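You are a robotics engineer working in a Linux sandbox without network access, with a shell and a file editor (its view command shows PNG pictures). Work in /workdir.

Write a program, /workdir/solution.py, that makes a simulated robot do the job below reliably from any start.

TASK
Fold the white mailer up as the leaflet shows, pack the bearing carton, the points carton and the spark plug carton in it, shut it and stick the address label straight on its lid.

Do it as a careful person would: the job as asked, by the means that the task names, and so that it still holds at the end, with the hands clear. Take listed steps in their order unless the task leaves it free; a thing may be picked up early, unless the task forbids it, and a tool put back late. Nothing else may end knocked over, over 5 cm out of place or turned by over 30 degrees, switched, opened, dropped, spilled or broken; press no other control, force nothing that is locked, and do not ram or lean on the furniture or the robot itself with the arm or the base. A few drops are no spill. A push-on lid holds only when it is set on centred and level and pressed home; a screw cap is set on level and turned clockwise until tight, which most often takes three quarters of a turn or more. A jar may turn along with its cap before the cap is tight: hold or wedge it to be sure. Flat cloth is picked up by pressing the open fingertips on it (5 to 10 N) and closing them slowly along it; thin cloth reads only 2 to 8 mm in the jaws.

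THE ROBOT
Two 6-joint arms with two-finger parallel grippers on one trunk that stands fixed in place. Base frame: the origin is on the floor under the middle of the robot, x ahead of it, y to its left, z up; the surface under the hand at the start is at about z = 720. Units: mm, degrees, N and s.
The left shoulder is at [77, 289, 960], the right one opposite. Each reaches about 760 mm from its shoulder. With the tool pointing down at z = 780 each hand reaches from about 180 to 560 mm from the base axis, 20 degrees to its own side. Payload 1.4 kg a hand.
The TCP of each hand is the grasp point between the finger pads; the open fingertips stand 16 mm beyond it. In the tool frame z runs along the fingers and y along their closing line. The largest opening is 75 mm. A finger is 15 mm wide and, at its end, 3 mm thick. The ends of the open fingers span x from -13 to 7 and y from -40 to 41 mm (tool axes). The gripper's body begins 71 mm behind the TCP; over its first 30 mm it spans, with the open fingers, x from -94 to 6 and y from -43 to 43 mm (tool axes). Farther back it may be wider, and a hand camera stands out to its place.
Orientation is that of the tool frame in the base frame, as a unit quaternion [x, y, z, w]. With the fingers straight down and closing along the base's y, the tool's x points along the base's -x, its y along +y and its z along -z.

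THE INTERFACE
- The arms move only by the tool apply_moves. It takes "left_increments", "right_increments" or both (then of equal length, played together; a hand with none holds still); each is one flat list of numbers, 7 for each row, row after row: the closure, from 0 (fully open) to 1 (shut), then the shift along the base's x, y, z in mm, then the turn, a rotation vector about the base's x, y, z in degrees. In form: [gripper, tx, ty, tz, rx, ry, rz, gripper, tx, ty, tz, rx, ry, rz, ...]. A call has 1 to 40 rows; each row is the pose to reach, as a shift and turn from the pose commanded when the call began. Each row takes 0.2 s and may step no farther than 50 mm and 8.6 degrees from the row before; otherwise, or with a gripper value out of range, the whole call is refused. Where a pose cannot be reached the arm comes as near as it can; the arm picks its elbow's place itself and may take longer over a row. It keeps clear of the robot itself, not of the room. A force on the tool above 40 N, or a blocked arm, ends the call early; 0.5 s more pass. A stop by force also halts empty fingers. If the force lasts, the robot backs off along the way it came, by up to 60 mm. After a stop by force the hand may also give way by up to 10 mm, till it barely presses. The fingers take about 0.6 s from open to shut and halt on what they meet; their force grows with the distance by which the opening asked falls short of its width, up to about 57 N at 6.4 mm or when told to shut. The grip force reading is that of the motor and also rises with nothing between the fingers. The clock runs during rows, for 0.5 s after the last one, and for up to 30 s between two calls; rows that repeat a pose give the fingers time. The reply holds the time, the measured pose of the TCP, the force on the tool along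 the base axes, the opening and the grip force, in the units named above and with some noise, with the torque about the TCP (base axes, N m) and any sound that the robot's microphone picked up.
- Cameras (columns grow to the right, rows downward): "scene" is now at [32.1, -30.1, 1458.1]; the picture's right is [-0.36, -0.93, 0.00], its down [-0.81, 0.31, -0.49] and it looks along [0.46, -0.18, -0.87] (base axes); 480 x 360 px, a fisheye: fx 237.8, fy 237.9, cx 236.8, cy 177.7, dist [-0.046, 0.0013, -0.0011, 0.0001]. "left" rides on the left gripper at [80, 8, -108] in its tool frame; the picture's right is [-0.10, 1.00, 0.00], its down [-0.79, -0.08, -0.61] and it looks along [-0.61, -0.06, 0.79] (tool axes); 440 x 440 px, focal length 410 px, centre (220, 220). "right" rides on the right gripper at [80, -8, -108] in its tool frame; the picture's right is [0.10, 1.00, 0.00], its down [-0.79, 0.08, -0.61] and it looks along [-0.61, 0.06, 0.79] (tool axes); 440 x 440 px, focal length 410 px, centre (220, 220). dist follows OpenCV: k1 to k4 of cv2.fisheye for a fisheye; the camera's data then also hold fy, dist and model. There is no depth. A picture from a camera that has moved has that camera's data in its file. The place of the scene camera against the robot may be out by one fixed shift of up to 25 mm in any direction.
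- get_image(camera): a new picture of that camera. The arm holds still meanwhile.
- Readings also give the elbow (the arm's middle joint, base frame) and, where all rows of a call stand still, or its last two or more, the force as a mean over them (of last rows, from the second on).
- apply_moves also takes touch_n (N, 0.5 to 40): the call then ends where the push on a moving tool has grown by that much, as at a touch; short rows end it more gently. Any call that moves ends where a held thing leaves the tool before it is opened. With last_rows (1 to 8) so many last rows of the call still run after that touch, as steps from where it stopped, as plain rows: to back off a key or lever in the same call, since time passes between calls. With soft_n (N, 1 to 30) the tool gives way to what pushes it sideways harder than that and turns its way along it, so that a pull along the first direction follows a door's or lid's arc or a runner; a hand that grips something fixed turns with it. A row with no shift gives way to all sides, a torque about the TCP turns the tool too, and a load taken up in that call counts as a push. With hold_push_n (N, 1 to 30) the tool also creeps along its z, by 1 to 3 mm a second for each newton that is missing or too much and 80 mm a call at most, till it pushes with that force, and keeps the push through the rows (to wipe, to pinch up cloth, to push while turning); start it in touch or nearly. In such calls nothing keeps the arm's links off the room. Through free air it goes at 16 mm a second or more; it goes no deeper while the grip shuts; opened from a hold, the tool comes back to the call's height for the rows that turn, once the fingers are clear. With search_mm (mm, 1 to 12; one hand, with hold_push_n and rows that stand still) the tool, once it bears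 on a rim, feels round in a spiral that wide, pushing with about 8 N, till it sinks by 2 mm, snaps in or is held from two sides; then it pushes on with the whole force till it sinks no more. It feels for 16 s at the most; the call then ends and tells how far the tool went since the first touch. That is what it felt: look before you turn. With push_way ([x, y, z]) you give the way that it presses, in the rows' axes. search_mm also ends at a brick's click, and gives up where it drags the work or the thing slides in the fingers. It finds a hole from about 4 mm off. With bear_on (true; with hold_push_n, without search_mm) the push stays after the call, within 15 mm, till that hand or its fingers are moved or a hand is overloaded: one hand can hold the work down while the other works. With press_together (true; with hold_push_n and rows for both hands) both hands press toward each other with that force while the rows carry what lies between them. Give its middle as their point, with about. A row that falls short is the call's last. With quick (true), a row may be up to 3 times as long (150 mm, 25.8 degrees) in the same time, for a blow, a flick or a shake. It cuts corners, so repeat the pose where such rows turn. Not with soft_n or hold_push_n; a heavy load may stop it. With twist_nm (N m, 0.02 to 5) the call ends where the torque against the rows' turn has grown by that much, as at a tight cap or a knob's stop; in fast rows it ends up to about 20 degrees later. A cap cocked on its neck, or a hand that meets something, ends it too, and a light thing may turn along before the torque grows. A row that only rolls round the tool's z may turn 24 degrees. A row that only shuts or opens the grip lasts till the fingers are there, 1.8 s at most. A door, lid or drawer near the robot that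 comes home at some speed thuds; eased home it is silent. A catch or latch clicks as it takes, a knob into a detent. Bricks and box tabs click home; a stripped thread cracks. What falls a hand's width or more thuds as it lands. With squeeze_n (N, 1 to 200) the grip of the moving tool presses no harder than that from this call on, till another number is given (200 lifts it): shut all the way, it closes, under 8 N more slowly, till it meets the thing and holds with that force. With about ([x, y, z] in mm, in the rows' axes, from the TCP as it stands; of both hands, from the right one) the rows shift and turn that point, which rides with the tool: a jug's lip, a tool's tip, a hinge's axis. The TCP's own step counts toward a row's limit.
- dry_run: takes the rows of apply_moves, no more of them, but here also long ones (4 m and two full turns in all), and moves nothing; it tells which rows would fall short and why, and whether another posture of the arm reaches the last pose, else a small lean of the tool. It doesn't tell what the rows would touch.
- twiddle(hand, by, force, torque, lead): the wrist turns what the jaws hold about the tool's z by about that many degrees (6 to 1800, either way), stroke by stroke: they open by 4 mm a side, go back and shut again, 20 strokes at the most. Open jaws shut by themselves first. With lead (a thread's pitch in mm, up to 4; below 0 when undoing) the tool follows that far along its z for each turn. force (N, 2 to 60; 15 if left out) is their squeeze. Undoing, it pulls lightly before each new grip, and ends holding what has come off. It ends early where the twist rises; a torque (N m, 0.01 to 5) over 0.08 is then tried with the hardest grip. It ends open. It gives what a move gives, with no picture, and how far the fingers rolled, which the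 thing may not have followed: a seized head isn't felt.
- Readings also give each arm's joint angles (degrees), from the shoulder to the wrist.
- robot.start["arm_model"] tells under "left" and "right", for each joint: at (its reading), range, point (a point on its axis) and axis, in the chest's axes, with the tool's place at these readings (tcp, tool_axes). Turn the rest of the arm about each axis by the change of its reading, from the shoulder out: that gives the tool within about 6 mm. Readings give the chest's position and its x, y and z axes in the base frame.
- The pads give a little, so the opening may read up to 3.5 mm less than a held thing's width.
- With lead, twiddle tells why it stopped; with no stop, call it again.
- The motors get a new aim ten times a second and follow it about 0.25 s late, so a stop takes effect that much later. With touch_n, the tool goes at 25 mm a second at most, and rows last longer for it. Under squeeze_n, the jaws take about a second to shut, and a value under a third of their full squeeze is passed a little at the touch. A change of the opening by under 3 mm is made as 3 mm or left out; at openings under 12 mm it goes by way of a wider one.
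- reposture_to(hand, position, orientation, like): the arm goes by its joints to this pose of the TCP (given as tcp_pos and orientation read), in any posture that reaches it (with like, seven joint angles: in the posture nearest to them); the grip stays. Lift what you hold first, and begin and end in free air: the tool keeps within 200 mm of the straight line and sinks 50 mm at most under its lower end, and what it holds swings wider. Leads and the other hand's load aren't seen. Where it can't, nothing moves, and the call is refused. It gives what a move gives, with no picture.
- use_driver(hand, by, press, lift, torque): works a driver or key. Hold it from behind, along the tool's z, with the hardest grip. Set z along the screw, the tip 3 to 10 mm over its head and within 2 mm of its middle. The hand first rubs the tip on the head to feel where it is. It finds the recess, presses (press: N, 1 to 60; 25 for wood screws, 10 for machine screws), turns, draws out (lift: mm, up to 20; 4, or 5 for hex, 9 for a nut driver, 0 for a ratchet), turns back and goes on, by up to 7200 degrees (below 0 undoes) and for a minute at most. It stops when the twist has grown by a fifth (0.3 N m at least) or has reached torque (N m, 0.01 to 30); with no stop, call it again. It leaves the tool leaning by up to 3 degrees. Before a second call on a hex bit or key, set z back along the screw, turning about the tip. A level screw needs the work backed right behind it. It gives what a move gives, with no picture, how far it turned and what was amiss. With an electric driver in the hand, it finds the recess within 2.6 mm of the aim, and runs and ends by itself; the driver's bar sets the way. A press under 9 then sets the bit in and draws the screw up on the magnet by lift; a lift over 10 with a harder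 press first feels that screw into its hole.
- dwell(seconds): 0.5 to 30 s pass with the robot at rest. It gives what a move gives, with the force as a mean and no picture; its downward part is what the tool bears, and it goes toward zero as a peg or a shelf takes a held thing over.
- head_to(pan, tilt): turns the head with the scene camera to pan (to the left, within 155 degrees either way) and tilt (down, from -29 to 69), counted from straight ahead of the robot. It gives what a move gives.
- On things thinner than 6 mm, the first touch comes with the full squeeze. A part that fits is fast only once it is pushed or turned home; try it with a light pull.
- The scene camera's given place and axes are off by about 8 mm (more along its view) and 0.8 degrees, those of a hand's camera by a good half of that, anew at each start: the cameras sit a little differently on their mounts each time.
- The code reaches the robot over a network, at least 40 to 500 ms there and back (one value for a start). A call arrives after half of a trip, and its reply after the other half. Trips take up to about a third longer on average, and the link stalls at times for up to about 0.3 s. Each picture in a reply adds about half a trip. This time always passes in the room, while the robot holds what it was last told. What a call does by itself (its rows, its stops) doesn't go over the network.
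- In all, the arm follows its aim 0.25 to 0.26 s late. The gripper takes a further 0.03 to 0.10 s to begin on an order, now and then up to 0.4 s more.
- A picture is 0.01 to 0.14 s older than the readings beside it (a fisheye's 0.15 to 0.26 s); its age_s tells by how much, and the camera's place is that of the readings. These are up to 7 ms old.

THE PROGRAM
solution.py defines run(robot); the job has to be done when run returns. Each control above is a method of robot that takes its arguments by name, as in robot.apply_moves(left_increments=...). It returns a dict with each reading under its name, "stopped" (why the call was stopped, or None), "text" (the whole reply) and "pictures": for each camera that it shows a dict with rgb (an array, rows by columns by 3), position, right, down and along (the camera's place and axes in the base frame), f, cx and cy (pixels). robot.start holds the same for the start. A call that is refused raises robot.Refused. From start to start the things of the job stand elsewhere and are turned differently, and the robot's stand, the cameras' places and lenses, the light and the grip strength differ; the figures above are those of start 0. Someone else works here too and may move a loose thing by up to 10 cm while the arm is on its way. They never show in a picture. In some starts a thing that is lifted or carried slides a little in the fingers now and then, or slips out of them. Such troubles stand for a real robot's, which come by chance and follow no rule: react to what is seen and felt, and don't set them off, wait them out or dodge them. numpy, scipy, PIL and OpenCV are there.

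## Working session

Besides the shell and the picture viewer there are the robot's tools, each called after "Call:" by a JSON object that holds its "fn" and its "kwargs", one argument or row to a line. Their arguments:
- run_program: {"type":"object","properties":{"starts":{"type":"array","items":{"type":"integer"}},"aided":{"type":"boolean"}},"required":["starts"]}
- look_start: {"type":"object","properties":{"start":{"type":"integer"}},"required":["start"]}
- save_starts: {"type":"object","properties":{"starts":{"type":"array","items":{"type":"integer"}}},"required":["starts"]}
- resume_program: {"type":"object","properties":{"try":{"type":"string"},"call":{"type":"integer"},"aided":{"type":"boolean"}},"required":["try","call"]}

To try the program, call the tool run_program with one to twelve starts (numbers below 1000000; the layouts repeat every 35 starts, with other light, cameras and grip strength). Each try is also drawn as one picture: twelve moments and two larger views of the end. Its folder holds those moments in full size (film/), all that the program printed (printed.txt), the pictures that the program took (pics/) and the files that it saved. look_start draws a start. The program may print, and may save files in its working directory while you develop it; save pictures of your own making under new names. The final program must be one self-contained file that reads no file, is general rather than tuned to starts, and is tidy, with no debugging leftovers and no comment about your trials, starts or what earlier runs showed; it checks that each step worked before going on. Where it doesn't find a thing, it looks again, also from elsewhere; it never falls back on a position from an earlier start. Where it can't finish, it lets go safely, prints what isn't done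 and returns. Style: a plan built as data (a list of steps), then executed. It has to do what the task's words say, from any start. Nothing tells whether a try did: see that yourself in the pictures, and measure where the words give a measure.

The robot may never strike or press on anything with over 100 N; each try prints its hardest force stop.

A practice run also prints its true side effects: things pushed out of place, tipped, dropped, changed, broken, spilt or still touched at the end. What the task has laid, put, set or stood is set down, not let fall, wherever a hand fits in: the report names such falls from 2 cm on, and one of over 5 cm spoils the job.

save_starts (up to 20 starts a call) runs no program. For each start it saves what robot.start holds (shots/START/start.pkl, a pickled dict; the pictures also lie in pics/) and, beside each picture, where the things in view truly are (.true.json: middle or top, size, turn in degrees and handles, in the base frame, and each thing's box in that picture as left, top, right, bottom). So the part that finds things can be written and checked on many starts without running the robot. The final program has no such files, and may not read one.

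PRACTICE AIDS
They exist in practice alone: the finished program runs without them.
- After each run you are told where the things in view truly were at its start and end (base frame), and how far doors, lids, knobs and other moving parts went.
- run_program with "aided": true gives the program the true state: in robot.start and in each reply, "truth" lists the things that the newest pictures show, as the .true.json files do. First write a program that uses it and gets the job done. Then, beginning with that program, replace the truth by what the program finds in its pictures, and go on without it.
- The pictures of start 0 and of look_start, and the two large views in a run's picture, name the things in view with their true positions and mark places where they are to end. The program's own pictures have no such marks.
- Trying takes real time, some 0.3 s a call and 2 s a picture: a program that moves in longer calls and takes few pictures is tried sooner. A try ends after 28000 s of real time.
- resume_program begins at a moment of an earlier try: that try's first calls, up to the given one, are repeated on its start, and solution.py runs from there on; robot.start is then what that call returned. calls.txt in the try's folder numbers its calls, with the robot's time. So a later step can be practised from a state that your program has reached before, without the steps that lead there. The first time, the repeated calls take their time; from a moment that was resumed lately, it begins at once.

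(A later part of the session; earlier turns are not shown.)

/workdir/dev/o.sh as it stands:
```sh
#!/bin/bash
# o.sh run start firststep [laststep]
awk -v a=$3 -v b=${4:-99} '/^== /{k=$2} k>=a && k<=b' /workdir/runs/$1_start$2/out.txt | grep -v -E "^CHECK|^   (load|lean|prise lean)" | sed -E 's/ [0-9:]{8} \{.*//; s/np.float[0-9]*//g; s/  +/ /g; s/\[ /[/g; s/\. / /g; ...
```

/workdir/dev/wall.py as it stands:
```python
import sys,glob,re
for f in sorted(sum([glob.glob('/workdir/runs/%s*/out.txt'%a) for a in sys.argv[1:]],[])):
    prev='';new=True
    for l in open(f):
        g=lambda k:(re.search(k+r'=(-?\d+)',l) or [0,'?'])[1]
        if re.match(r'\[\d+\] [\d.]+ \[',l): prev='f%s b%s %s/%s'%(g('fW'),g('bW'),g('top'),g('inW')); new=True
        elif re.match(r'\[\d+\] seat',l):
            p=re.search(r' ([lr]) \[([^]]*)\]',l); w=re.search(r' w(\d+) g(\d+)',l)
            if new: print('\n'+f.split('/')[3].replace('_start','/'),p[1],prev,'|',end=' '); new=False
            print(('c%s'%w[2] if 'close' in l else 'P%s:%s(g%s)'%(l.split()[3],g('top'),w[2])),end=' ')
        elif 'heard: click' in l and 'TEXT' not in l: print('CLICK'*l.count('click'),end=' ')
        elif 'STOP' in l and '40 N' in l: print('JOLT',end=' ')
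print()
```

```bash
cd /workdir; cat src/h_label.py; for s in 37 38 43 87 44; do echo "##### $s"; W=130 dev/o.sh 108 $s 19 23 | grep -E " at \[|==|label|end" | cut -c1-130; done
```

```text
# ---------------------------------------------------------------- the label

PINCHED = 14.0                  # the length of the label's free end that is taken between the fingers
PEEL = ((3, 12, 4), (8, 25, 10), (16, 38, 15), (20, 52, 15), (15, 70, 15), (0, 90, 10))      # ahead, up, more dip
LABEL_PLACE = (17, -4)


def at_label(dip, slant, camera):
    """Jaws over and under a strip that runs along x and dips; they point along it, but for slant. With camera 1, the
    camera is on their right."""
    return ry(dip) @ tool((0, 0, 0), (cos(slant), sin(slant), 0), (0, -camera, 0))


def laying(frame, pinch, angle, height=0):
    """The pose at which the label's far end lies on the lid of a mailer at frame, and the rest of it rises at an angle."""
    free, dip = LABEL[0] - PINCHED - 4, np.interp(pinch[0], (15, 30), (28, 34))
    far_end = frame @ shift(LABEL_PLACE[0], LABEL_PLACE[1] + LABEL[0] / 2, LID) @ rz(90)
    return far_end @ shift(-free * cos(angle), 0, free * sin(angle) + height) @ at_label(dip, *pinch)


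def room_to_lay(arm, frame, pinch):
    return arm.room(laying(frame, pinch, 5), laying(frame, pinch, 38, 30))


def peeling(label, dip, slant, camera):
    """The poses on the way to the label's free end, at it, and up from there."""
    pose = lambda x, y, z, more=0: label @ shift(PINCHED - LABEL[0] / 2 + x, y, z) @ at_label(dip + more, slant, camera)
    return ([pose(-back * cos(slant), -back * sin(slant), up) for back, up in ((42, 28), (22, 5), (0, 0))]
            + [pose(ahead, 0, up, more) for ahead, up, more in PEEL])


def peel_label(job, arm):
    """Takes the label by its free end and peels it off the feeder."""
    def merit(dip, slant, camera):
        room = min(arm.room(*peeling(job.label, dip, slant, camera)), room_to_lay(arm, place, (slant, camera)))
        return min(room, 6) - abs(dip - 30) / 4 - abs(slant - 5) / 20 + camera

    job.label, place = job.find(find_label, "label"), SHUTTING.place(job)
    dip, *pinch = max(product((25, 30, 35), range(-20, 61, 5), (1, -1)), key=lambda choice: merit(*choice))
    job.swing_to(arm, Way(peeling(job.label, dip, *pinch)[0], OPEN))
    job.rig.settle(arm)
    view = job.look(arm)
    light = np.minimum(view.light / 2.2, 1)
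    seen, share = max((fit_place(view, light, label_faces, seek(
        view, [(light, label_faces)], shift(z=z) @ job.label, 14, (-4, 0, 4), 2.0), 6.0) for z in (-6, 0, 6)), key=lambda fit: fit[1])
    #@ print('   label',dip,pinch,round(merit(dip,*pinch),1),(seen-job.label)[:3,3],round(yaw_of(seen)-yaw_of(job.label),1),round(share,2))
    if share < 0.6:
        raise Moved("the label isn't where it was")
    _, before, grasp, *peel = peeling(seen, dip, *pinch)
    job.rig.move({arm: [Way(before, 30)]}, 60)
    job.rig.settle(arm)
    job.rig.move({arm: [grasp]}, 30)
    job.rig.settle(arm)
    #@ brief(job,'at label',arm,arm.name)
    job.rig.grip(arm, 0)
    job.rig.move({arm: peel}, 30)
    if is_white(job.look(arm), label_faces(seen)):
        raise Failed("the label is still on the feeder")
    job.pinch, arm.load = pinch, LABEL[0] - PINCHED


def leave_label(job, arm):
    """Lays a label that can't be used back on the feeder."""
    _, before, grasp, *peel = peeling(shift(z=3) @ job.label, 30, *job.pinch)
    job.swing_to(arm, peel[-1])
    job.rig.move({arm: [*peel[::-1], grasp, Way(width=30), before]}, 30)


def is_white(view, faces):
    """Whether much of what is seen in the place of some faces is white."""
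    place, white = view.cover(faces) * view.free, (view.blue - view.red > 0.4) & (view.light > 1.3)
    #@ print('   white',round(float((place * white).sum()/max(place.sum(),1)),2),place.sum())
    return (place * white).sum() > 0.4 * place.sum()


def push_ahead(job, arm, target):
    """Pushes the shut mailer to target, with open fingertips on its front."""
    tips = lambda off, height=0: shift(0, -76 - off, 42 + height) @ heading(90, 85, 180)
    job.swing(arm, Way(tips(16, 50), OPEN))
    job.confirm()
    job.move(arm, tips(16, 50), tips(16))
    job.rig.settle(arm, within=1.5, tries=2)
    for job.frame in between_frames(job.frame, target, 6):
        job.follow(arm, Way(tips(0), push=2 * BACK), most=3, speed=50)
    job.move(arm, SLACK, tips(20), tips(20, 50))
    job.stand_off(arm)


def stick_label(job, arm):
    """Lays the label on the lid from its far end on; the other hand presses it down before the first lets go."""
    if job.pinch is None:
        return
    helper, pinch = job.other(arm), job.pinch
    job.locate()
    for _ in range(2):
        if room_to_lay(arm, job.frame, pinch) < 8 and job.frame[0, 3] < 480:
            places = [shift(ahead) @ job.frame @ rz(turn) for ahead in range(30, 121, 15) for turn in sorted(range(-15, 16, 5), key=abs)]
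            push_ahead(job, helper, max(places, key=lambda T: min(room_to_lay(arm, T, pinch), 20)))
            job.locate()
    job.swing_to(arm, laying(job.frame, pinch, 38, 55))
    job.confirm(keep=5)
    lay = partial(laying, job.frame, pinch)
    job.rig.move({arm: [lay(38, 55), lay(38, 12)]})
    job.rig.settle(arm, within=0.5)
    job.confirm(keep=np.inf)
    #@ brief(job,'above',arm,arm.name)
    for angle in (38, 30, 20, 10, 5):
        job.rig.move({arm: [lay(angle)]}, 30)
        job.rig.settle(arm, tries=2)
    job.pinch, arm.load = None, 0
    spot = shift(LABEL_PLACE[0], LABEL_PLACE[1] + 24, LID)
    azimuth = job.handiest(helper, range(-20, 31, 10), lambda azimuth: [Way(spot @ heading(azimuth, 49, 180))])
    dab = lambda height=0, back=0: spot @ rz(azimuth) @ shift(-back, 0, height) @ heading(0, 49, 180)
    job.swing(helper, Way(dab(25, 135), 0))
    job.move(helper, dab(20), dab(6))
    job.rig.settle(helper)
    job.move(helper, dab(), Way(push=(0, 0, -7)), speed=30)
    job.rig.wait(1)
    #@ brief(job,'pressed',helper,helper.name)
    job.rig.grip(arm, 6)
    away = [shift(*rotate(job.frame, way)) @ lay(5) for way in ((0, -15, 5), (0, -35, 15), (110, -25, 70))]
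    job.rig.move({arm: away[:2]}, 20)
    job.rig.move({arm: away[2:]})
    job.stand_off(arm)
    job.move(helper, SLACK, dab(25))
    job.stand_off(helper)


def rub_label(job, arm):
    """Presses the label down all over."""
    job.locate()
    arm = job.nearer(job.other(arm))
    spot = lambda y, height=0: (LABEL_PLACE[0] * arm.side, LABEL_PLACE[1] + y, LID + height)
    steep = job.downward(arm, spot(36), 60)
    job.swing(arm, Way(shift(*spot(36, 50)) @ steep, 0))
    job.confirm()
    for y, width in product((36, 18, 0, -18, -36), (0, 40)):
        pose = lambda height: shift(*spot(y, height)) @ steep
        job.move(arm, Way(pose(14), width), pose(2), Way(push=-7 * UP), SLACK, pose(14), speed=60)
    job.move(arm, pose(60))
    job.stand_off(arm)


def label_is_on(job, arm):
    """Whether the label's print is seen on the lid, and lies straight."""
    job.locate()
    arm = job.nearer(arm)
    over = lambda dip: Way(shift(-20, -10 + 2 * (dip - 105), LID + 80) @ heading(90, dip, 180), OPEN)
    job.swing(arm, over(job.handiest(arm, (105, 95, 85, 75, 65), lambda dip: [over(dip)])))
    view = job.look(arm)
    job.stand_off(arm)
    x, y = np.meshgrid(np.arange(-75, 75, 0.5), np.arange(-52, 52, 0.5))
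    uv = view.project(apply(job.frame, np.stack([x, y, 0 * x + LID], -1)))
    light = sample(view.light, uv)
    ink = (light < 0.92 * blur(light, 5)) & grown(sample(view.free, uv) > 0.99, -12)
    if ink.sum() < 400:
        return False
    lines = lambda a: np.square(np.histogram(y[ink] * cos(a) - x[ink] * sin(a), np.arange(-90.25, 90))[0]).sum()
    skew = max(np.arange(-30, 30, 0.5), key=lines)
    #@ print('   ink',ink.sum(),skew,x[ink].mean(),y[ink].mean())
    return abs(skew) < 8


##### 37
== 19 shut the lid
[1407] at [435 1] -89.5 share 0.89 err [-6.4 6.4 0.5]
[1411] at [435 1] -89.5 share 0.85 err [-6.4 5.9 0.5] Lin=96/90 Ltop=76/90 Rtop=75/88 Rwing=124/103
[1468] at [429 2] -92.0 share 0.94 err [-7 6.4 1 ] Ltop=76/90 Rtop=75/88 tuck=95/89
[1468] at [429 4] -92.0 share 0.95 err [-6.9 8.2 1 ] Ltop=80/90 Rtop=80/88
== 20 press the lid home
[1475] at [429 4] -92.1 share 0.95 Rin=100/91 Ltop=80/90 Rtop=80/88
[1478] at [429 4] -92.2 share 0.94 Rin=100/91 Ltop=80/90 Rtop=80/88
[1491] at [429 4] -92.2 share 0.96 Rin=100/91 Ltop=80/90 Rtop=80/88
== 21 take the label
 label 30 [15, -1] 4.5 [-5.2 -3.7 2.8] 1.0 0.99
[1528] at label r [414.7 45 82.4] F[0.8 0.6 -0.2] w30 g0 
== 22 lay the label on the lid
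[1535] at [429 5] -92.1 share 0.95 Rin=100/91 Ltop=80/90 Rtop=80/88
[1538] at [429 5] -92.3 share 0.89 Rin=100/91 Ltop=80/90 Rtop=80/88
[1552] at [501 13] -77.0 share 0.94 Rin=100/91 Ltop=80/90 Rtop=79/88
[1556] at [501 12] -77.4 share 0.91 Rin=100/91 Ltop=80/90 Rtop=79/88
[1567] at [502 10] -77.0 share 0.95 Rin=100/91 Ltop=80/90 Rtop=79/88
== 23 press the label down
[1615] at [502 12] -77.1 share 0.95 Rin=100/91 Ltop=80/90 Rtop=79/88
[1618] at [502 11] -77.2 share 0.94 Rin=100/91 Ltop=80/90 Rtop=79/88
[1632] at [502 11] -77.2 share 0.94 Rin=100/91 Ltop=80/90 Rtop=79/88
[1640] end | 
##### 38
== 19 shut the lid
[1639] at [435 8] -88.0 share 0.87 err [-4 5.8 1 ]
[1643] at [435 8] -88.2 share 0.89 err [-3.6 6 0.8] b=81/89 lid=7/-5 Ltop=78/89 Rtop=76/88 Rwing=144/103
[1698] at [433 9] -88.8 share 0.95 err [-4.1 6.8 0.2] Ltop=78/89 Rtop=76/88 tuck=95/88
[1698] at [433 5] -88.8 share 0.93 err [-3.7 3.4 0.2] Rin=100/91 Ltop=80/89 Rtop=80/88
== 20 press the lid home
[1705] at [433 5] -88.7 share 0.92 Rin=100/91 Ltop=80/89 Rtop=80/88
[1708] at [433 5] -88.5 share 0.90 Rin=100/91 Ltop=80/89 Rtop=80/88
[1721] at [433 5] -88.9 share 0.93 Rin=100/91 lid=39/91 Ltop=80/89 Rtop=80/88 tuck=65/88
== 21 take the label
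 label 30 [15, -1] 4.5 [-0.8 2.1 -2 ] 1.2 0.99
[1758] at label r [424.7 79.6 72.3] F[0.6 0.2 0.3] w30 g0 
== 22 lay the label on the lid
[1765] at [434 6] -88.7 share 0.92 Rin=100/91 lid=102/91 Ltop=80/89 Rtop=80/88 tuck=80/88
[1768] at [434 6] -88.4 share 0.85 Rin=100/91 lid=102/91 Ltop=80/89 Rtop=79/88 tuck=81/88
[1782] at [472 3] -78.7 share 0.95 Rin=100/91 lid=103/92 Ltop=80/89 Rtop=79/88 tuck=82/88
[1786] at [473 2] -78.5 share 0.94 Rin=100/91 lid=103/92 Ltop=80/89 Rtop=79/88 tuck=81/88
[1797] at [473 1] -78.5 share 0.97 Rin=100/91 lid=103/92 Ltop=80/89 Rtop=79/88 tuck=81/88
== 23 press the label down
[1843] at [473 2] -79.2 share 0.96 Rin=100/91 lid=104/92 Ltop=80/89 Rtop=79/88
[1846] at [473 2] -79.2 share 0.95 Rin=100/91 lid=104/92 Ltop=79/89 Rtop=79/88
[1860] at [473 2] -79.2 share 0.96 Rin=100/91 lid=105/92 Ltop=79/89 Rtop=79/88
[1868] end | 
##### 43
== 19 shut the lid
[1585] at [436 3] -89.8 share 0.92 err [-6.9 3.8 1.2]
[1589] at [436 3] -89.7 share 0.93 err [-6.9 3.7 1.3] Lwing=123/103 Lin=96/90 lid=2/-6 LbE=102/90 Ltop=74/90
[1645] at [435 10] -91.4 share 0.94 err [-8.9 4 0.6] Lwing=123/103 f=96/89 Ltop=74/90 Rtop=74/88 tuck=95/89
[1645] at [435 12] -91.4 share 0.93 err [-8.8 5.8 0.6] Ltop=80/90 Rtop=80/88
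== 20 press the lid home
[1652] at [435 12] -91.4 share 0.94 Rin=100/91 Ltop=80/90 Rtop=80/88
[1655] at [435 12] -91.6 share 0.91 Rin=100/91 Ltop=80/90 Rtop=79/88
[1668] at [435 12] -91.4 share 0.93 Rin=100/91 lid=72/91 Ltop=80/90 Rtop=80/88 tuck=102/88
== 21 take the label
 label 30 [15, -1] 4.5 [-3.1 -3.7 3.5] 1.3 0.89
[1705] at label r [431 53.5 79.3] F[2.2 1.6 -1.1] w30 g0 
== 22 lay the label on the lid
[1712] at [435 12] -91.5 share 0.93 Rin=100/91 Ltop=80/90 Rtop=80/88 tuck=102/88
[1715] at [436 13] -91.8 share 0.88 Rin=100/91 Ltop=80/90 Rtop=80/88 tuck=102/88
[1730] at [497 18] -77.1 share 0.94 Rin=100/91 Ltop=80/90 Rtop=79/88 tuck=102/88
[1734] at [497 17] -77.3 share 0.88 Rin=100/91 Ltop=79/90 Rtop=79/88 tuck=102/88
[1742] at [498 16] -76.6 share 0.97 Rin=100/91 Ltop=79/90 Rtop=79/88 tuck=102/88
== 23 press the label down
[1789] at [498 16] -77.3 share 0.95 Rin=100/91 Ltop=79/90 Rtop=79/88
[1792] at [498 16] -77.3 share 0.94 Rin=100/91 Ltop=79/90 Rtop=79/88
[1806] at [498 16] -77.4 share 0.95 Rin=100/91 Ltop=79/90 Rtop=79/88
[1814] end | | [506, 10, 721] yaw -79 tilt 0
##### 87
== 19 shut the lid
[1387] at [437 7] -86.7 share 0.88 err [-14.2 8.8 1.3]
[1391] at [437 6] -86.8 share 0.85 err [-14.1 7.6 1.2] Lwing=130/103 b=80/89 lid=8/-5 LbE=102/90 Ltop=78/84
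[1441] at [438 1] -84.3 share 0.93 err [-14.4 7.2 0.7] Lwing=130/103 lid=85/92 Ltop=78/84 Rtop=77/84 tuck=95/88
[1441] at [438 3] -84.4 share 0.94 err [-14.4 8.5 0.6]
== 20 press the lid home
[1448] at [438 3] -84.2 share 0.93 
[1451] at [438 3] -84.1 share 0.92 
[1464] at [438 3] -84.3 share 0.93 lid=72/92 tuck=102/88
== 21 take the label
 label 30 [5, 1] 7.0 [-4.3 -1.2 4.4] -0.1 0.89
[1501] at label r [238.9 142.2 78.8] F[-0 1.8 -1.2] w30 g0 
== 22 lay the label on the lid
[1508] at [438 3] -84.3 share 0.93 tuck=102/88
[1511] at [440 2] -84.1 share 0.97 tuck=102/88
[1522] at [440 3] -84.4 share 0.98 tuck=102/88
== 23 press the label down
[1569] at [438 6] -84.9 share 0.95 tuck=102/88
[1572] at [438 6] -84.9 share 0.94 tuck=102/88
[1586] at [438 7] -84.9 share 0.95 tuck=102/88
[1594] end | 
##### 44
== 19 shut the lid
[1463] at [434 8] -87.2 share 0.90 err [6.3 1.1 0.8]
[1467] at [434 8] -87.3 share 0.87 err [6.2 1.3 0.7] Lwing=142/103 LbE=104/90 Ltop=76/82 tuck=51/58
[1522] at [430 10] -85.5 share 0.95 err [6.9 1.9 0.5] Lwing=142/103 lid=85/91 Ltop=76/82 Rtop=76/89 tuck=95/88
[1522] at [430 8] -85.5 share 0.95 err [7 -0.4 0.5] Rtop=80/89
== 20 press the lid home
[1529] at [430 8] -85.5 share 0.95 Rin=100/90 Rtop=80/89
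[1532] at [430 8] -85.5 share 0.94 Rin=100/90 Rtop=80/89
[1545] at [430 8] -85.7 share 0.95 Rin=100/90 Rtop=80/89
== 21 take the label
 label 30 [5, 1] 7.0 [-7.3 -0.2 4 ] 0.6 0.92
[1582] at label r [320 56.9 78.8] F[-1 -0.6 0.9] w30 g0 
== 22 lay the label on the lid
[1590] at [430 8] -85.8 share 0.95 Rin=100/90 Rtop=80/89
[1593] at [431 8] -85.7 share 0.95 Rin=100/90 Rtop=80/89
[1604] at [432 8] -85.7 share 0.99 Rin=100/90 Rtop=80/89
== 23 press the label down
[1652] at [430 7] -86.6 share 0.96 Rin=100/90 Rtop=79/89
[1655] at [430 8] -86.6 share 0.94 Rin=100/90 Rtop=79/89
[1669] at [430 9] -86.6 share 0.96 Rin=100/90 Rtop=79/89
[1677] end | 
```

```bash
cd /workdir; for s in 80 40 43; do echo "##### $s"; W=170 dev/o.sh 108 $s 10 10 | grep -B7 -A3 "STOP" | cut -c1-210; done;  W=170 dev/o.sh 108 43 11 11 | grep -B4 -A4 "STOP" | cut -c1-210; grep -h "pinched" runs/108*/out.txt | awk '{print $0}' | grep -oE " w[0-9]+ g[0-9]+" | sort | uniq -c | sort -k2 | awk '{printf "%s:%s%s ",$1,$2,$3}'
```

```text
##### 80
[745] leant l [-94.9 28.5 29.5] F[1.2 -2.5 1.1] w26 g0 bW=89 fW=90 LinW=66 LoutW=89 LWtop=92 [424,11,721] -90
[747] seat close 12 l [-97.2 29.6 29.4] F[-0.8 -4.5 2.9] w20 g11 bW=89 fW=90 LinW=76 LoutW=90 LWtop=88 [424,11,721] -90
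[749] seat close 20 l [-96.9 29.4 29.5] F[-0.1 -4 2.7] w19 g16 bW=89 fW=90 LinW=79 LoutW=90 LWtop=85 [424,11,721] -90
[751] seat close 30 l [-97.6 29.8 29.5] F[-2.9 -5.2 5.4] w18 g28 bW=89 fW=90 LinW=83 LoutW=90 LWtop=82 [424,11,721] -90
[757] seat press 10 l [-93.4 31.5 19.6] F[1.3 -1.2 9.3] w20 g5 bW=89 fW=90 LinW=86 LoutW=89 LWtop=82 [424,11,721] -90
[759] seat press 16 l [-92.1 30.9 16.8] F[2 0.4 11.8] w20 g6 bW=89 fW=90 LinW=86 LoutW=89 LWtop=81 [424,11,721] -90
[761] seat press 21 l [-92.7 28.7 13.7] F[1.7 -0.4 16.5] w20 g6 bW=89 fW=90 LinW=87 LoutW=89 LWtop=81 [424,11,721] -90
 [762] STOP stopped in row 3 (left hand): the arm was blocked; the commanded pose is now the measured one
 stop dev ('l', array([-0.7, 7.1, 3.7, 16.7, -2.6, -1.1]), array([152., 28]), array([36., 36., 133., -36., 116., 27])) ('r', array([0.2, 7 , 3.3, 8.1, 1.9, -1.3]), array(
Trouble as I tried to roll the left wall over: a move was cut short: stopped in row 3 (left hand): the arm was blocked; the commanded pose is now the measured one.
[766] trouble l [-94.2 29.2 15.5] F[-1.1 -1.8 5.8] w20 r [41.9 -2.6 6 ] F[1.7 -2 5.5] w0 | bW=89 fW=90 LbE=90 LfE=90 Llidwing=0 LoutW=89 LWtop=81 lid=1 RbE=-17 RfE=-38 Ri
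##### 40
[770] seat close 30 l [-92.6 -2.5 25.2] F[-1.5 -1.1 2.3] w21 g30 bW=90 fW=90 LinW=71 LoutW=89 [419,14,721] -89
[777] leant l [-93.4 32.3 32.3] F[0.7 -2.5 1.2] w26 g1 bW=90 fW=90 LinW=62 LoutW=89 [419,14,721] -89
[779] seat close 12 l [-96.2 32.6 32.3] F[0.1 -3.8 3.5] w20 g10 bW=90 fW=90 LinW=70 LoutW=89 [419,14,721] -89
[781] seat close 20 l [-96.1 32.6 32.3] F[-0.4 -4.2 3.9] w19 g16 bW=90 fW=90 LinW=73 LoutW=90 [419,14,721] -89
[783] seat close 30 l [-95.7 32.5 32.2] F[-1.5 -4.9 5.6] w18 g29 bW=90 fW=90 LinW=78 LoutW=90 [420,14,721] -89
[789] seat press 10 l [-92.4 35.7 23.9] F[1 -1.5 10.4] w20 g7 bW=90 fW=90 LinW=79 LoutW=89 [420,14,721] -89
[791] seat press 16 l [-91.5 36.6 21.6] F[1.3 -0.8 13.8] w21 g9 bW=90 fW=90 LinW=80 LoutW=89 [420,14,721] -89
 [792] STOP stopped in row 4 (left hand): the arm was blocked; the commanded pose is now the measured one
 stop dev ('l', array([-0.3, 5.8, 3.2, 15 , -2.1, -1.1]), array([132., 24]), array([35., 36., 134., -36., 115., 25])) ('r', array([0.1, 7 , 2.9, 10.5, 2.3, -1.3]), array(
Trouble as I tried to roll the left wall over: a move was cut short: stopped in row 4 (left hand): the arm was blocked; the commanded pose is now the measured one.
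[796] trouble l [-93 33.7 18.6] F[-0.8 -1.5 4.3] w21 r [39.2 0.1 6.9] F[1.9 -2.4 6.6] w0 | bW=90 fW=89 LfE=90 Llidwing=0 LoutW=89 LWtop=85 lid=-1 RbE=-28 RfE=-39 RinW=20 
##### 43
[742] leant l [-94.7 30.2 30.8] F[-0 -2 -1.3] w26 g1 bW=88 fW=90 LinW=60 LoutW=89 LWtop=96 [417,22,721] -93
[744] seat close 12 l [-96.2 32 32 ] F[0.3 -1.5 0.2] w20 g11 bW=88 fW=90 LinW=69 LoutW=89 LWtop=93 [417,22,721] -93
[746] seat close 20 l [-96.2 32 32 ] F[0.5 -1.2 -0.1] w20 g15 bW=88 fW=90 LinW=72 LoutW=90 LWtop=90 [417,22,721] -93
[748] seat close 30 l [-96.3 31.7 31.8] F[-1.1 -2 0.1] w19 g29 bW=88 fW=90 LinW=76 LoutW=90 LWtop=87 [417,22,721] -93
[754] seat press 10 l [-91.9 34.8 27.1] F[-0.1 -6.7 17.1] w19 g9 bW=88 fW=90 LinW=80 LoutW=89 LWtop=85 [418,22,721] -93
[756] seat press 16 l [-89.6 35.2 24.5] F[-0 -6.8 20.3] w19 g11 bW=88 fW=90 LinW=80 LoutW=89 LWtop=85 [418,22,721] -93
[758] seat press 21 l [-87.2 35.1 23.1] F[1.3 -4.7 22.4] w19 g11 bW=88 fW=90 LinW=80 LoutW=89 LWtop=86 [418,22,721] -93
 [759] STOP stopped in row 3 (left hand): the arm was blocked (hand on something outside); the commanded pose is now the measured one
 stop dev ('l', array([-0.8, 8 , 3.7, 19.2, -2.6, -1.1]), array([166., 31]), array([35., 33., 138., -43., 113., 20])) ('r', array([0.3, 6.9, 2.9, 8.4, 1.4, -1 ]), array([
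Trouble as I tried to roll the left wall over: a move was cut short: stopped in row 3 (left hand): the arm was blocked (hand on something outside); the commanded pose is 
[763] trouble l [-92.5 32.9 23.7] F[-2.5 -2.4 6.8] w19 r [41.2 0.5 5.7] F[1 -1.3 4.1] w0 | bW=88 fW=90 LfE=90 LinW=82 Llidwing=0 LoutW=89 LWtop=84 lid=0 RbE=-14 RfE=-39 R
[839] at [403 28] -85.3 share 0.97 err [-9 4.4 1.7] Ltop=80/91
[842] at [403 28] -85.4 share 0.95 err [-9 4.1 1.6] Lin=96/88 Ltop=80/91
[865] at [393 50] -88.3 share 0.99 err [-8.1 4.2 0.7] Lin=96/88 Ltop=80/91
[868] at [393 50] -88.2 share 0.99 err [-8.3 4.2 0.8] Ltop=80/91
 [875] STOP stopped in row 1 (left hand): the arm was blocked (hand on something outside); the commanded pose is now the measured one
 stop dev ('l', array([-0.4, 3.8, 4 , 15.2, 4.9, -2.4]), array([130., 23]), array([36., 30., 129., -33., 92., 34])) ('r', array([-0.1, 0.3, 0 , 0.1, -0.2, 1.2]), array([2
Trouble as I tried to fold the right ears in: a move was cut short: stopped in row 1 (left hand): the arm was blocked (hand on something outside); the commanded pose is n
[879] trouble l [24.2 39.3 50.1] F[-0.5 0 1.3] w0 | bW=88 fW=91 LfE=90 LinW=88 Llidwing=0 LoutW=90 LWtop=91 lid=0 RfE=-39 RoutW=0 tuck=0 | [488, -25, 721] yaw -91 tilt 0
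[891] at [465 -10] -88.1 share 0.97 err [-8.3 5.4 0.9] f=100 RfE=-43 b=89 RbE=-13
1:w0g40 2:w0g41 2:w0g42 1:w0g43 3:w2g50 4:w2g51 5:w2g52 3:w2g53 6:w2g54 3:w2g56 5:w2g57 3:w2g59 
```

```bash
cd /workdir; python3 dev/wall.py 108 | cut -c1-230; W=170 dev/o.sh 108 36 10 10 | sed -n 1,60p | cut -c1-140 | tail -45
```

```text
108/104 l f90 b91 91/57 | c9 c16 c26 c9 c16 c18 CLICKCLICK P10:81(g0) P16:83(g0) 
108/104 r f90 b91 99/60 | c9 c18 c25 c11 c16 c27 CLICKCLICK P10:82(g0) P16:85(g0) 
108/36 l f89 b89 96/66 | c8 c20 c14 P10:69(g2) P16:69(g2) P21:69(g2) P25:69(g3) c11 P10:70(g6) P16:70(g5) P21:70(g5) P25:70(g4) c11 P10:69(g2) P16:69(g2) P21:69(g2) P25:69(g2) c12 P10:71(g40) P16:72(g39) P21:72(g40) P25:72(g40) 
108/36 l f90 b88 77/102 | c10 c10 CLICKCLICK P10:86(g0) P16:90(g0) 
108/36 r f90 b89 ?/56 | c10 c20 CLICKCLICK c11 P10:?(g0) P16:?(g1) 
108/37 l f90 b88 98/62 | c11 c15 c29 c15 CLICKCLICK P10:85(g1) P16:92(g0) 
108/37 r f90 b89 98/58 | c9 c17 c27 c11 c19 c28 P10:82(g6) P16:82(g8) P21:81(g8) P25:81(g8) c11 c16 c30 P10:70(g5) P16:70(g5) P21:70(g4) P25:70(g4) c11 CLICKCLICK P10:81(g0) P16:90(g0) 
108/38 l f90 b90 97/64 | c7 c20 CLICKCLICK c29 P10:88(g1) P16:91(g0) 
108/38 r f90 b90 97/64 | c8 c18 c26 P10:69(g4) P16:69(g4) P21:69(g4) P25:69(g4) c21 P10:69(g2) P16:69(g2) P21:69(g2) P25:69(g2) c13 P10:69(g4) P16:69(g4) P21:69(g3) P25:70(g4) c24 P10:69(g4) P16:69(g3) P21:69(g3) P25:69(g4) 
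108/38 r f90 b90 75/96 | c9 c13 CLICKCLICK P10:83(g0) P16:91(g0) JOLT 
108/39 l f90 b90 ?/129 | c14 c7 c17 P10:?(g2) P16:?(g0) CLICKCLICK P21:?(g1) 
108/39 r f90 b90 98/54 | c12 c16 c29 c17 CLICKCLICK P10:88(g0) P16:90(g1) 
108/40 l f90 b91 ?/55 | c14 c16 c30 c10 c16 c29 P10:?(g7) P16:?(g9) 
108/40 l f89 b90 83/70 | c9 c25 CLICKCLICK c12 P10:90(g0) P16:90(g0) 
108/40 r f90 b90 97/64 | c7 c12 CLICKCLICK c20 P10:90(g1) P16:90(g0) JOLT 
108/41 l f90 b89 98/53 | c8 c16 c29 c12 c16 c29 P10:88(g6) P16:88(g7) P21:87(g9) P25:87(g10) c10 c16 c29 P10:72(g1) P16:72(g0) P21:73(g0) P25:73(g0) c10 c22 P10:70(g11) P16:69(g11) P21:70(g7) P25:70(g6) c10 CLICKCLICK P10:86(g0) P
108/41 r f90 b89 98/55 | c10 c16 c28 c10 c16 c29 P10:75(g5) P16:75(g5) P21:75(g4) P25:75(g5) c8 c25 CLICKCLICK P10:85(g0) P16:87(g0) 
108/42 l f90 b90 94/59 | c13 c16 c30 c9 c11 P10:70(g4) P16:70(g3) P21:70(g2) P25:70(g3) c14 CLICKCLICK P10:83(g1) P16:91(g1) 
108/42 r f90 b90 99/54 | c8 c16 c31 c32 CLICKCLICK P10:82(g1) P16:91(g1) 
108/43 l f90 b88 98/49 | c12 c16 c26 c11 c15 c29 P10:85(g9) P16:85(g11) P21:86(g11) 
108/43 l f90 b87 76/64 | c9 c16 c27 CLICKCLICK c32 P10:90(g0) P16:91(g0) 
108/43 r f90 b89 99/60 | c8 c16 c26 c12 c17 c26 P10:80(g7) P16:80(g8) P21:80(g7) P25:80(g7) c11 c16 c29 P10:70(g6) P16:70(g5) P21:70(g5) P25:70(g5) c12 P10:69(g2) P16:69(g2) P21:69(g2) P25:69(g2) c24 CLICKCLICK P10:82(g0) P16:90(g
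108/44 l f89 b88 98/47 | c11 c19 c28 c12 c16 c30 CLICKCLICK P10:81(g0) P16:82(g0) 
108/44 r f90 b88 95/66 | c9 c17 CLICKCLICK c17 P10:84(g1) P16:90(g1) 
108/80 l f90 b89 96/62 | c11 c16 c30 c11 c16 c28 P10:82(g5) P16:81(g6) P21:81(g6) 
108/80 l f90 b88 79/70 | c8 c16 c26 c19 CLICKCLICK P10:82(g0) P16:91(g0) 
108/80 r f90 b89 98/62 | c10 c14 c27 CLICKCLICK c18 P10:88(g0) P16:91(g1) 
108/87 l f90 b88 98/62 | c7 c20 c14 CLICKCLICK c18 P10:83(g1) P16:83(g1) 
108/87 r f90 b88 70/79 | c14 c20 CLICKCLICK P10:80(g0) P16:86(g0) 
[830] seat close 20 l [-99.8 -2.6 24.4] F[-0.5 0.4 -5.7] w9 g20 bW=89 fW=89 LinW=110 LoutW=90 LWtop=70 [420,42,721] -90
[837] leant l [-101.2 29.8 29.5] F[-1.6 -0.6 0.7] w20 g0 bW=89 fW=89 LinW=109 LoutW=90 LWtop=69 [420,42,721] -90
[839] seat close 12 l [-99.9 29.3 29 ] F[-0.8 -1.7 1.8] w9 g14 bW=89 fW=89 LinW=110 LoutW=90 LWtop=70 [420,42,721] -90
[845] seat press 10 l [-99 32.3 18.6] F[-2 -1.9 12.3] w10 g2 bW=89 fW=89 LinW=110 LoutW=90 LWtop=69 [420,42,721] -90
[847] seat press 16 l [-98.8 32.6 18 ] F[-1.2 -1.7 18 ] w10 g2 bW=89 fW=89 LinW=110 LoutW=90 LWtop=69 [420,42,721] -90
[849] seat press 21 l [-98.5 32.4 17.9] F[-1.7 -2 23.5] w10 g2 bW=89 fW=89 LinW=110 LoutW=90 LWtop=69 [420,42,721] -90
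[851] seat press 25 l [-99.7 31.7 15.5] F[-1.8 -2.5 26.8] w10 g3 bW=89 fW=89 LinW=110 LoutW=90 LWtop=69 [420,42,721] -90
[859] leant l [-98.2 32.6 32.1] F[1.8 2 -1.1] w20 g1 bW=89 fW=89 LinW=95 LoutW=89 LWtop=71 [420,42,721] -90
[861] seat close 12 l [-100.5 31.7 31.9] F[0.3 2.8 0 ] w11 g11 bW=89 fW=89 LinW=108 LoutW=90 LWtop=69 [420,42,721] -90
 [864] STOP stopped in row 1 (left hand): the held thing left the tool; the commanded pose is now the measured one
 stop dev ('l', array([-0.2, -1.2, 0.5, 2 , 0.2, 0.1]), array([8., 1]), array([30., 32., 136., -32., 112., 22])) ('r', array([0.1, 7.3, 3.3,
[868] seat press 10 l [-99 35.8 19.8] F[-0.8 -0.1 8.6] w11 g6 bW=89 fW=89 LinW=109 LoutW=90 LWtop=70 [420,42,721] -90
[870] seat press 16 l [-99.2 35.4 19.4] F[-0.7 -0.4 15.4] w11 g5 bW=89 fW=89 LinW=109 LoutW=90 LWtop=70 [420,43,721] -90
[872] seat press 21 l [-99.7 36 19.4] F[-0.4 -0.5 20.6] w10 g5 bW=89 fW=89 LinW=109 LoutW=90 LWtop=70 [420,43,721] -90
[874] seat press 25 l [-100.1 34.5 18.4] F[-1.6 -1.8 24.8] w10 g4 bW=89 fW=89 LinW=109 LoutW=90 LWtop=70 [420,43,721] -90
[882] leant l [-100.6 28.4 28.6] F[0.6 1 -1.5] w20 g0 bW=89 fW=89 LinW=109 LoutW=90 LWtop=69 [420,43,721] -90
[884] seat close 12 l [-101.2 28.2 28.5] F[0.5 1.9 0 ] w9 g11 bW=89 fW=89 LinW=111 LoutW=90 LWtop=69 [420,43,721] -90
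 [887] STOP stopped in row 1 (left hand): the held thing left the tool; the commanded pose is now the measured one
 stop dev ('l', array([-0.1, -1.2, 0.2, 0.5, -0.3, -0.5]), array([5., 1]), array([30., 32., 136., -32., 111., 21])) ('r', array([0.1, 7.2, 3
 [888] STOP stopped in row 1 (left hand): the held thing left the tool; the commanded pose is now the measured one
 stop dev ('l', array([0.1, -0.2, 0 , 0.1, -0.1, -0.2]), array([1., 0]), array([30., 32., 136., -32., 112., 21])) ('r', array([0 , 1.1, 0.5,
[893] seat press 10 l [-98.9 30 17.5] F[-2 -2.5 13.1] w10 g2 bW=89 fW=89 LinW=110 LoutW=90 LWtop=69 [421,43,721] -90
[895] seat press 16 l [-98.4 30.9 18.1] F[-1.8 -2.6 21.3] w10 g2 bW=89 fW=89 LinW=109 LoutW=90 LWtop=69 [421,43,721] -90
[897] seat press 21 l [-98.3 30.5 17.5] F[-2 -2.6 25.6] w10 g2 bW=89 fW=89 LinW=109 LoutW=90 LWtop=69 [421,43,721] -90
[899] seat press 25 l [-100.1 27.8 13.2] F[-1.4 -2.3 27.1] w10 g2 bW=89 fW=89 LinW=109 LoutW=90 LWtop=69 [421,43,721] -90
[907] leant l [-101.6 27.1 27.5] F[-1 0.2 -1.4] w20 g0 bW=89 fW=89 LinW=109 LoutW=90 LWtop=69 [421,43,721] -90
[909] seat close 12 l [-101 27.7 28.1] F[-0.5 0.6 -0.1] w9 g12 bW=89 fW=89 LinW=111 LoutW=90 LWtop=69 [421,43,721] -90
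 [912] STOP stopped in row 1 (left hand): the held thing left the tool; the commanded pose is now the measured one
 stop dev ('l', array([-0 , -1.3, -0.8, -0.6, -0.1, -0.6]), array([18., 2]), array([30., 32., 136., -32., 113., 21])) ('r', array([0.1, 7.2,
 [913] STOP stopped in row 1 (left hand): the held thing left the tool; the commanded pose is now the measured one
 stop dev ('l', array([-0 , -0.2, -0.1, -0.1, -0 , -0.1]), array([3., 0]), array([30., 32., 136., -32., 113., 21])) ('r', array([0 , 1.1, 0.
 [917] STOP stopped in row 7 (left hand): the held thing left the tool; the commanded pose is now the measured one
 stop dev ('l', array([0.1, 5 , 0.6, 3.7, -1.7, -0.2]), array([59., 9]), array([30., 33., 136., -34., 114., 21])) ('r', array([0.1, 7.2, 3.4
[919] seat press 10 l [-101.8 33.5 25 ] F[-3.3 -9.5 21.5] w9 g40 bW=89 fW=89 LinW=109 LoutW=90 LWtop=71 [421,44,721] -90
[921] seat press 16 l [-101.4 34.4 25.5] F[-3.7 -10.3 26.7] w9 g39 bW=89 fW=89 LinW=109 LoutW=90 LWtop=72 [421,44,721] -90
[923] seat press 21 l [-103.9 32.4 20.6] F[-3.3 -9.6 29 ] w9 g40 bW=89 fW=89 LinW=108 LoutW=90 LWtop=72 [421,44,721] -90
[925] seat press 25 l [-103.4 33.9 21.6] F[-3.2 -10.7 31.9] w9 g40 bW=89 fW=89 LinW=108 LoutW=90 LWtop=72 [421,44,721] -90
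Trouble as I tried to roll the left wall over: the side wall's tabs don't click.
[930] trouble l [-103.5 33.2 23.8] F[-4.1 -8.8 12.3] w9 r [33 -0.5 6 ] F[3.8 -3.6 26.7] w0 | bW=89 fW=89 LfE=90 LinW=108 Llidwing=0 LoutW=90
[942] at [420 44] -92.9 share 0.98 err [-3.3 -4.1 0.1] Lin=24 Lout=89/90 Ltop=8/75
[942] at [420 44] -92.9 share 0.98 err [-3.2 -4.1 0.1] Ltop=9/75
[945] at [420 44] -93.0 share 0.98 err [-3.1 -4.5 0 ] Lin=24/104 Ltop=9/75
[971] at [413 43] -86.8 share 0.97 err [-3.4 -4.1 0.2] Lin=24/103 Ltop=10/76
[974] at [413 43] -86.8 share 0.96 err [-3.5 -4 0.2] Lin=24/103 Ltop=10/76
[986] at [413 43] -86.8 share 0.95 err [-2.9 -3.8 0.2] Lin=24/103 Ltop=10/76
```

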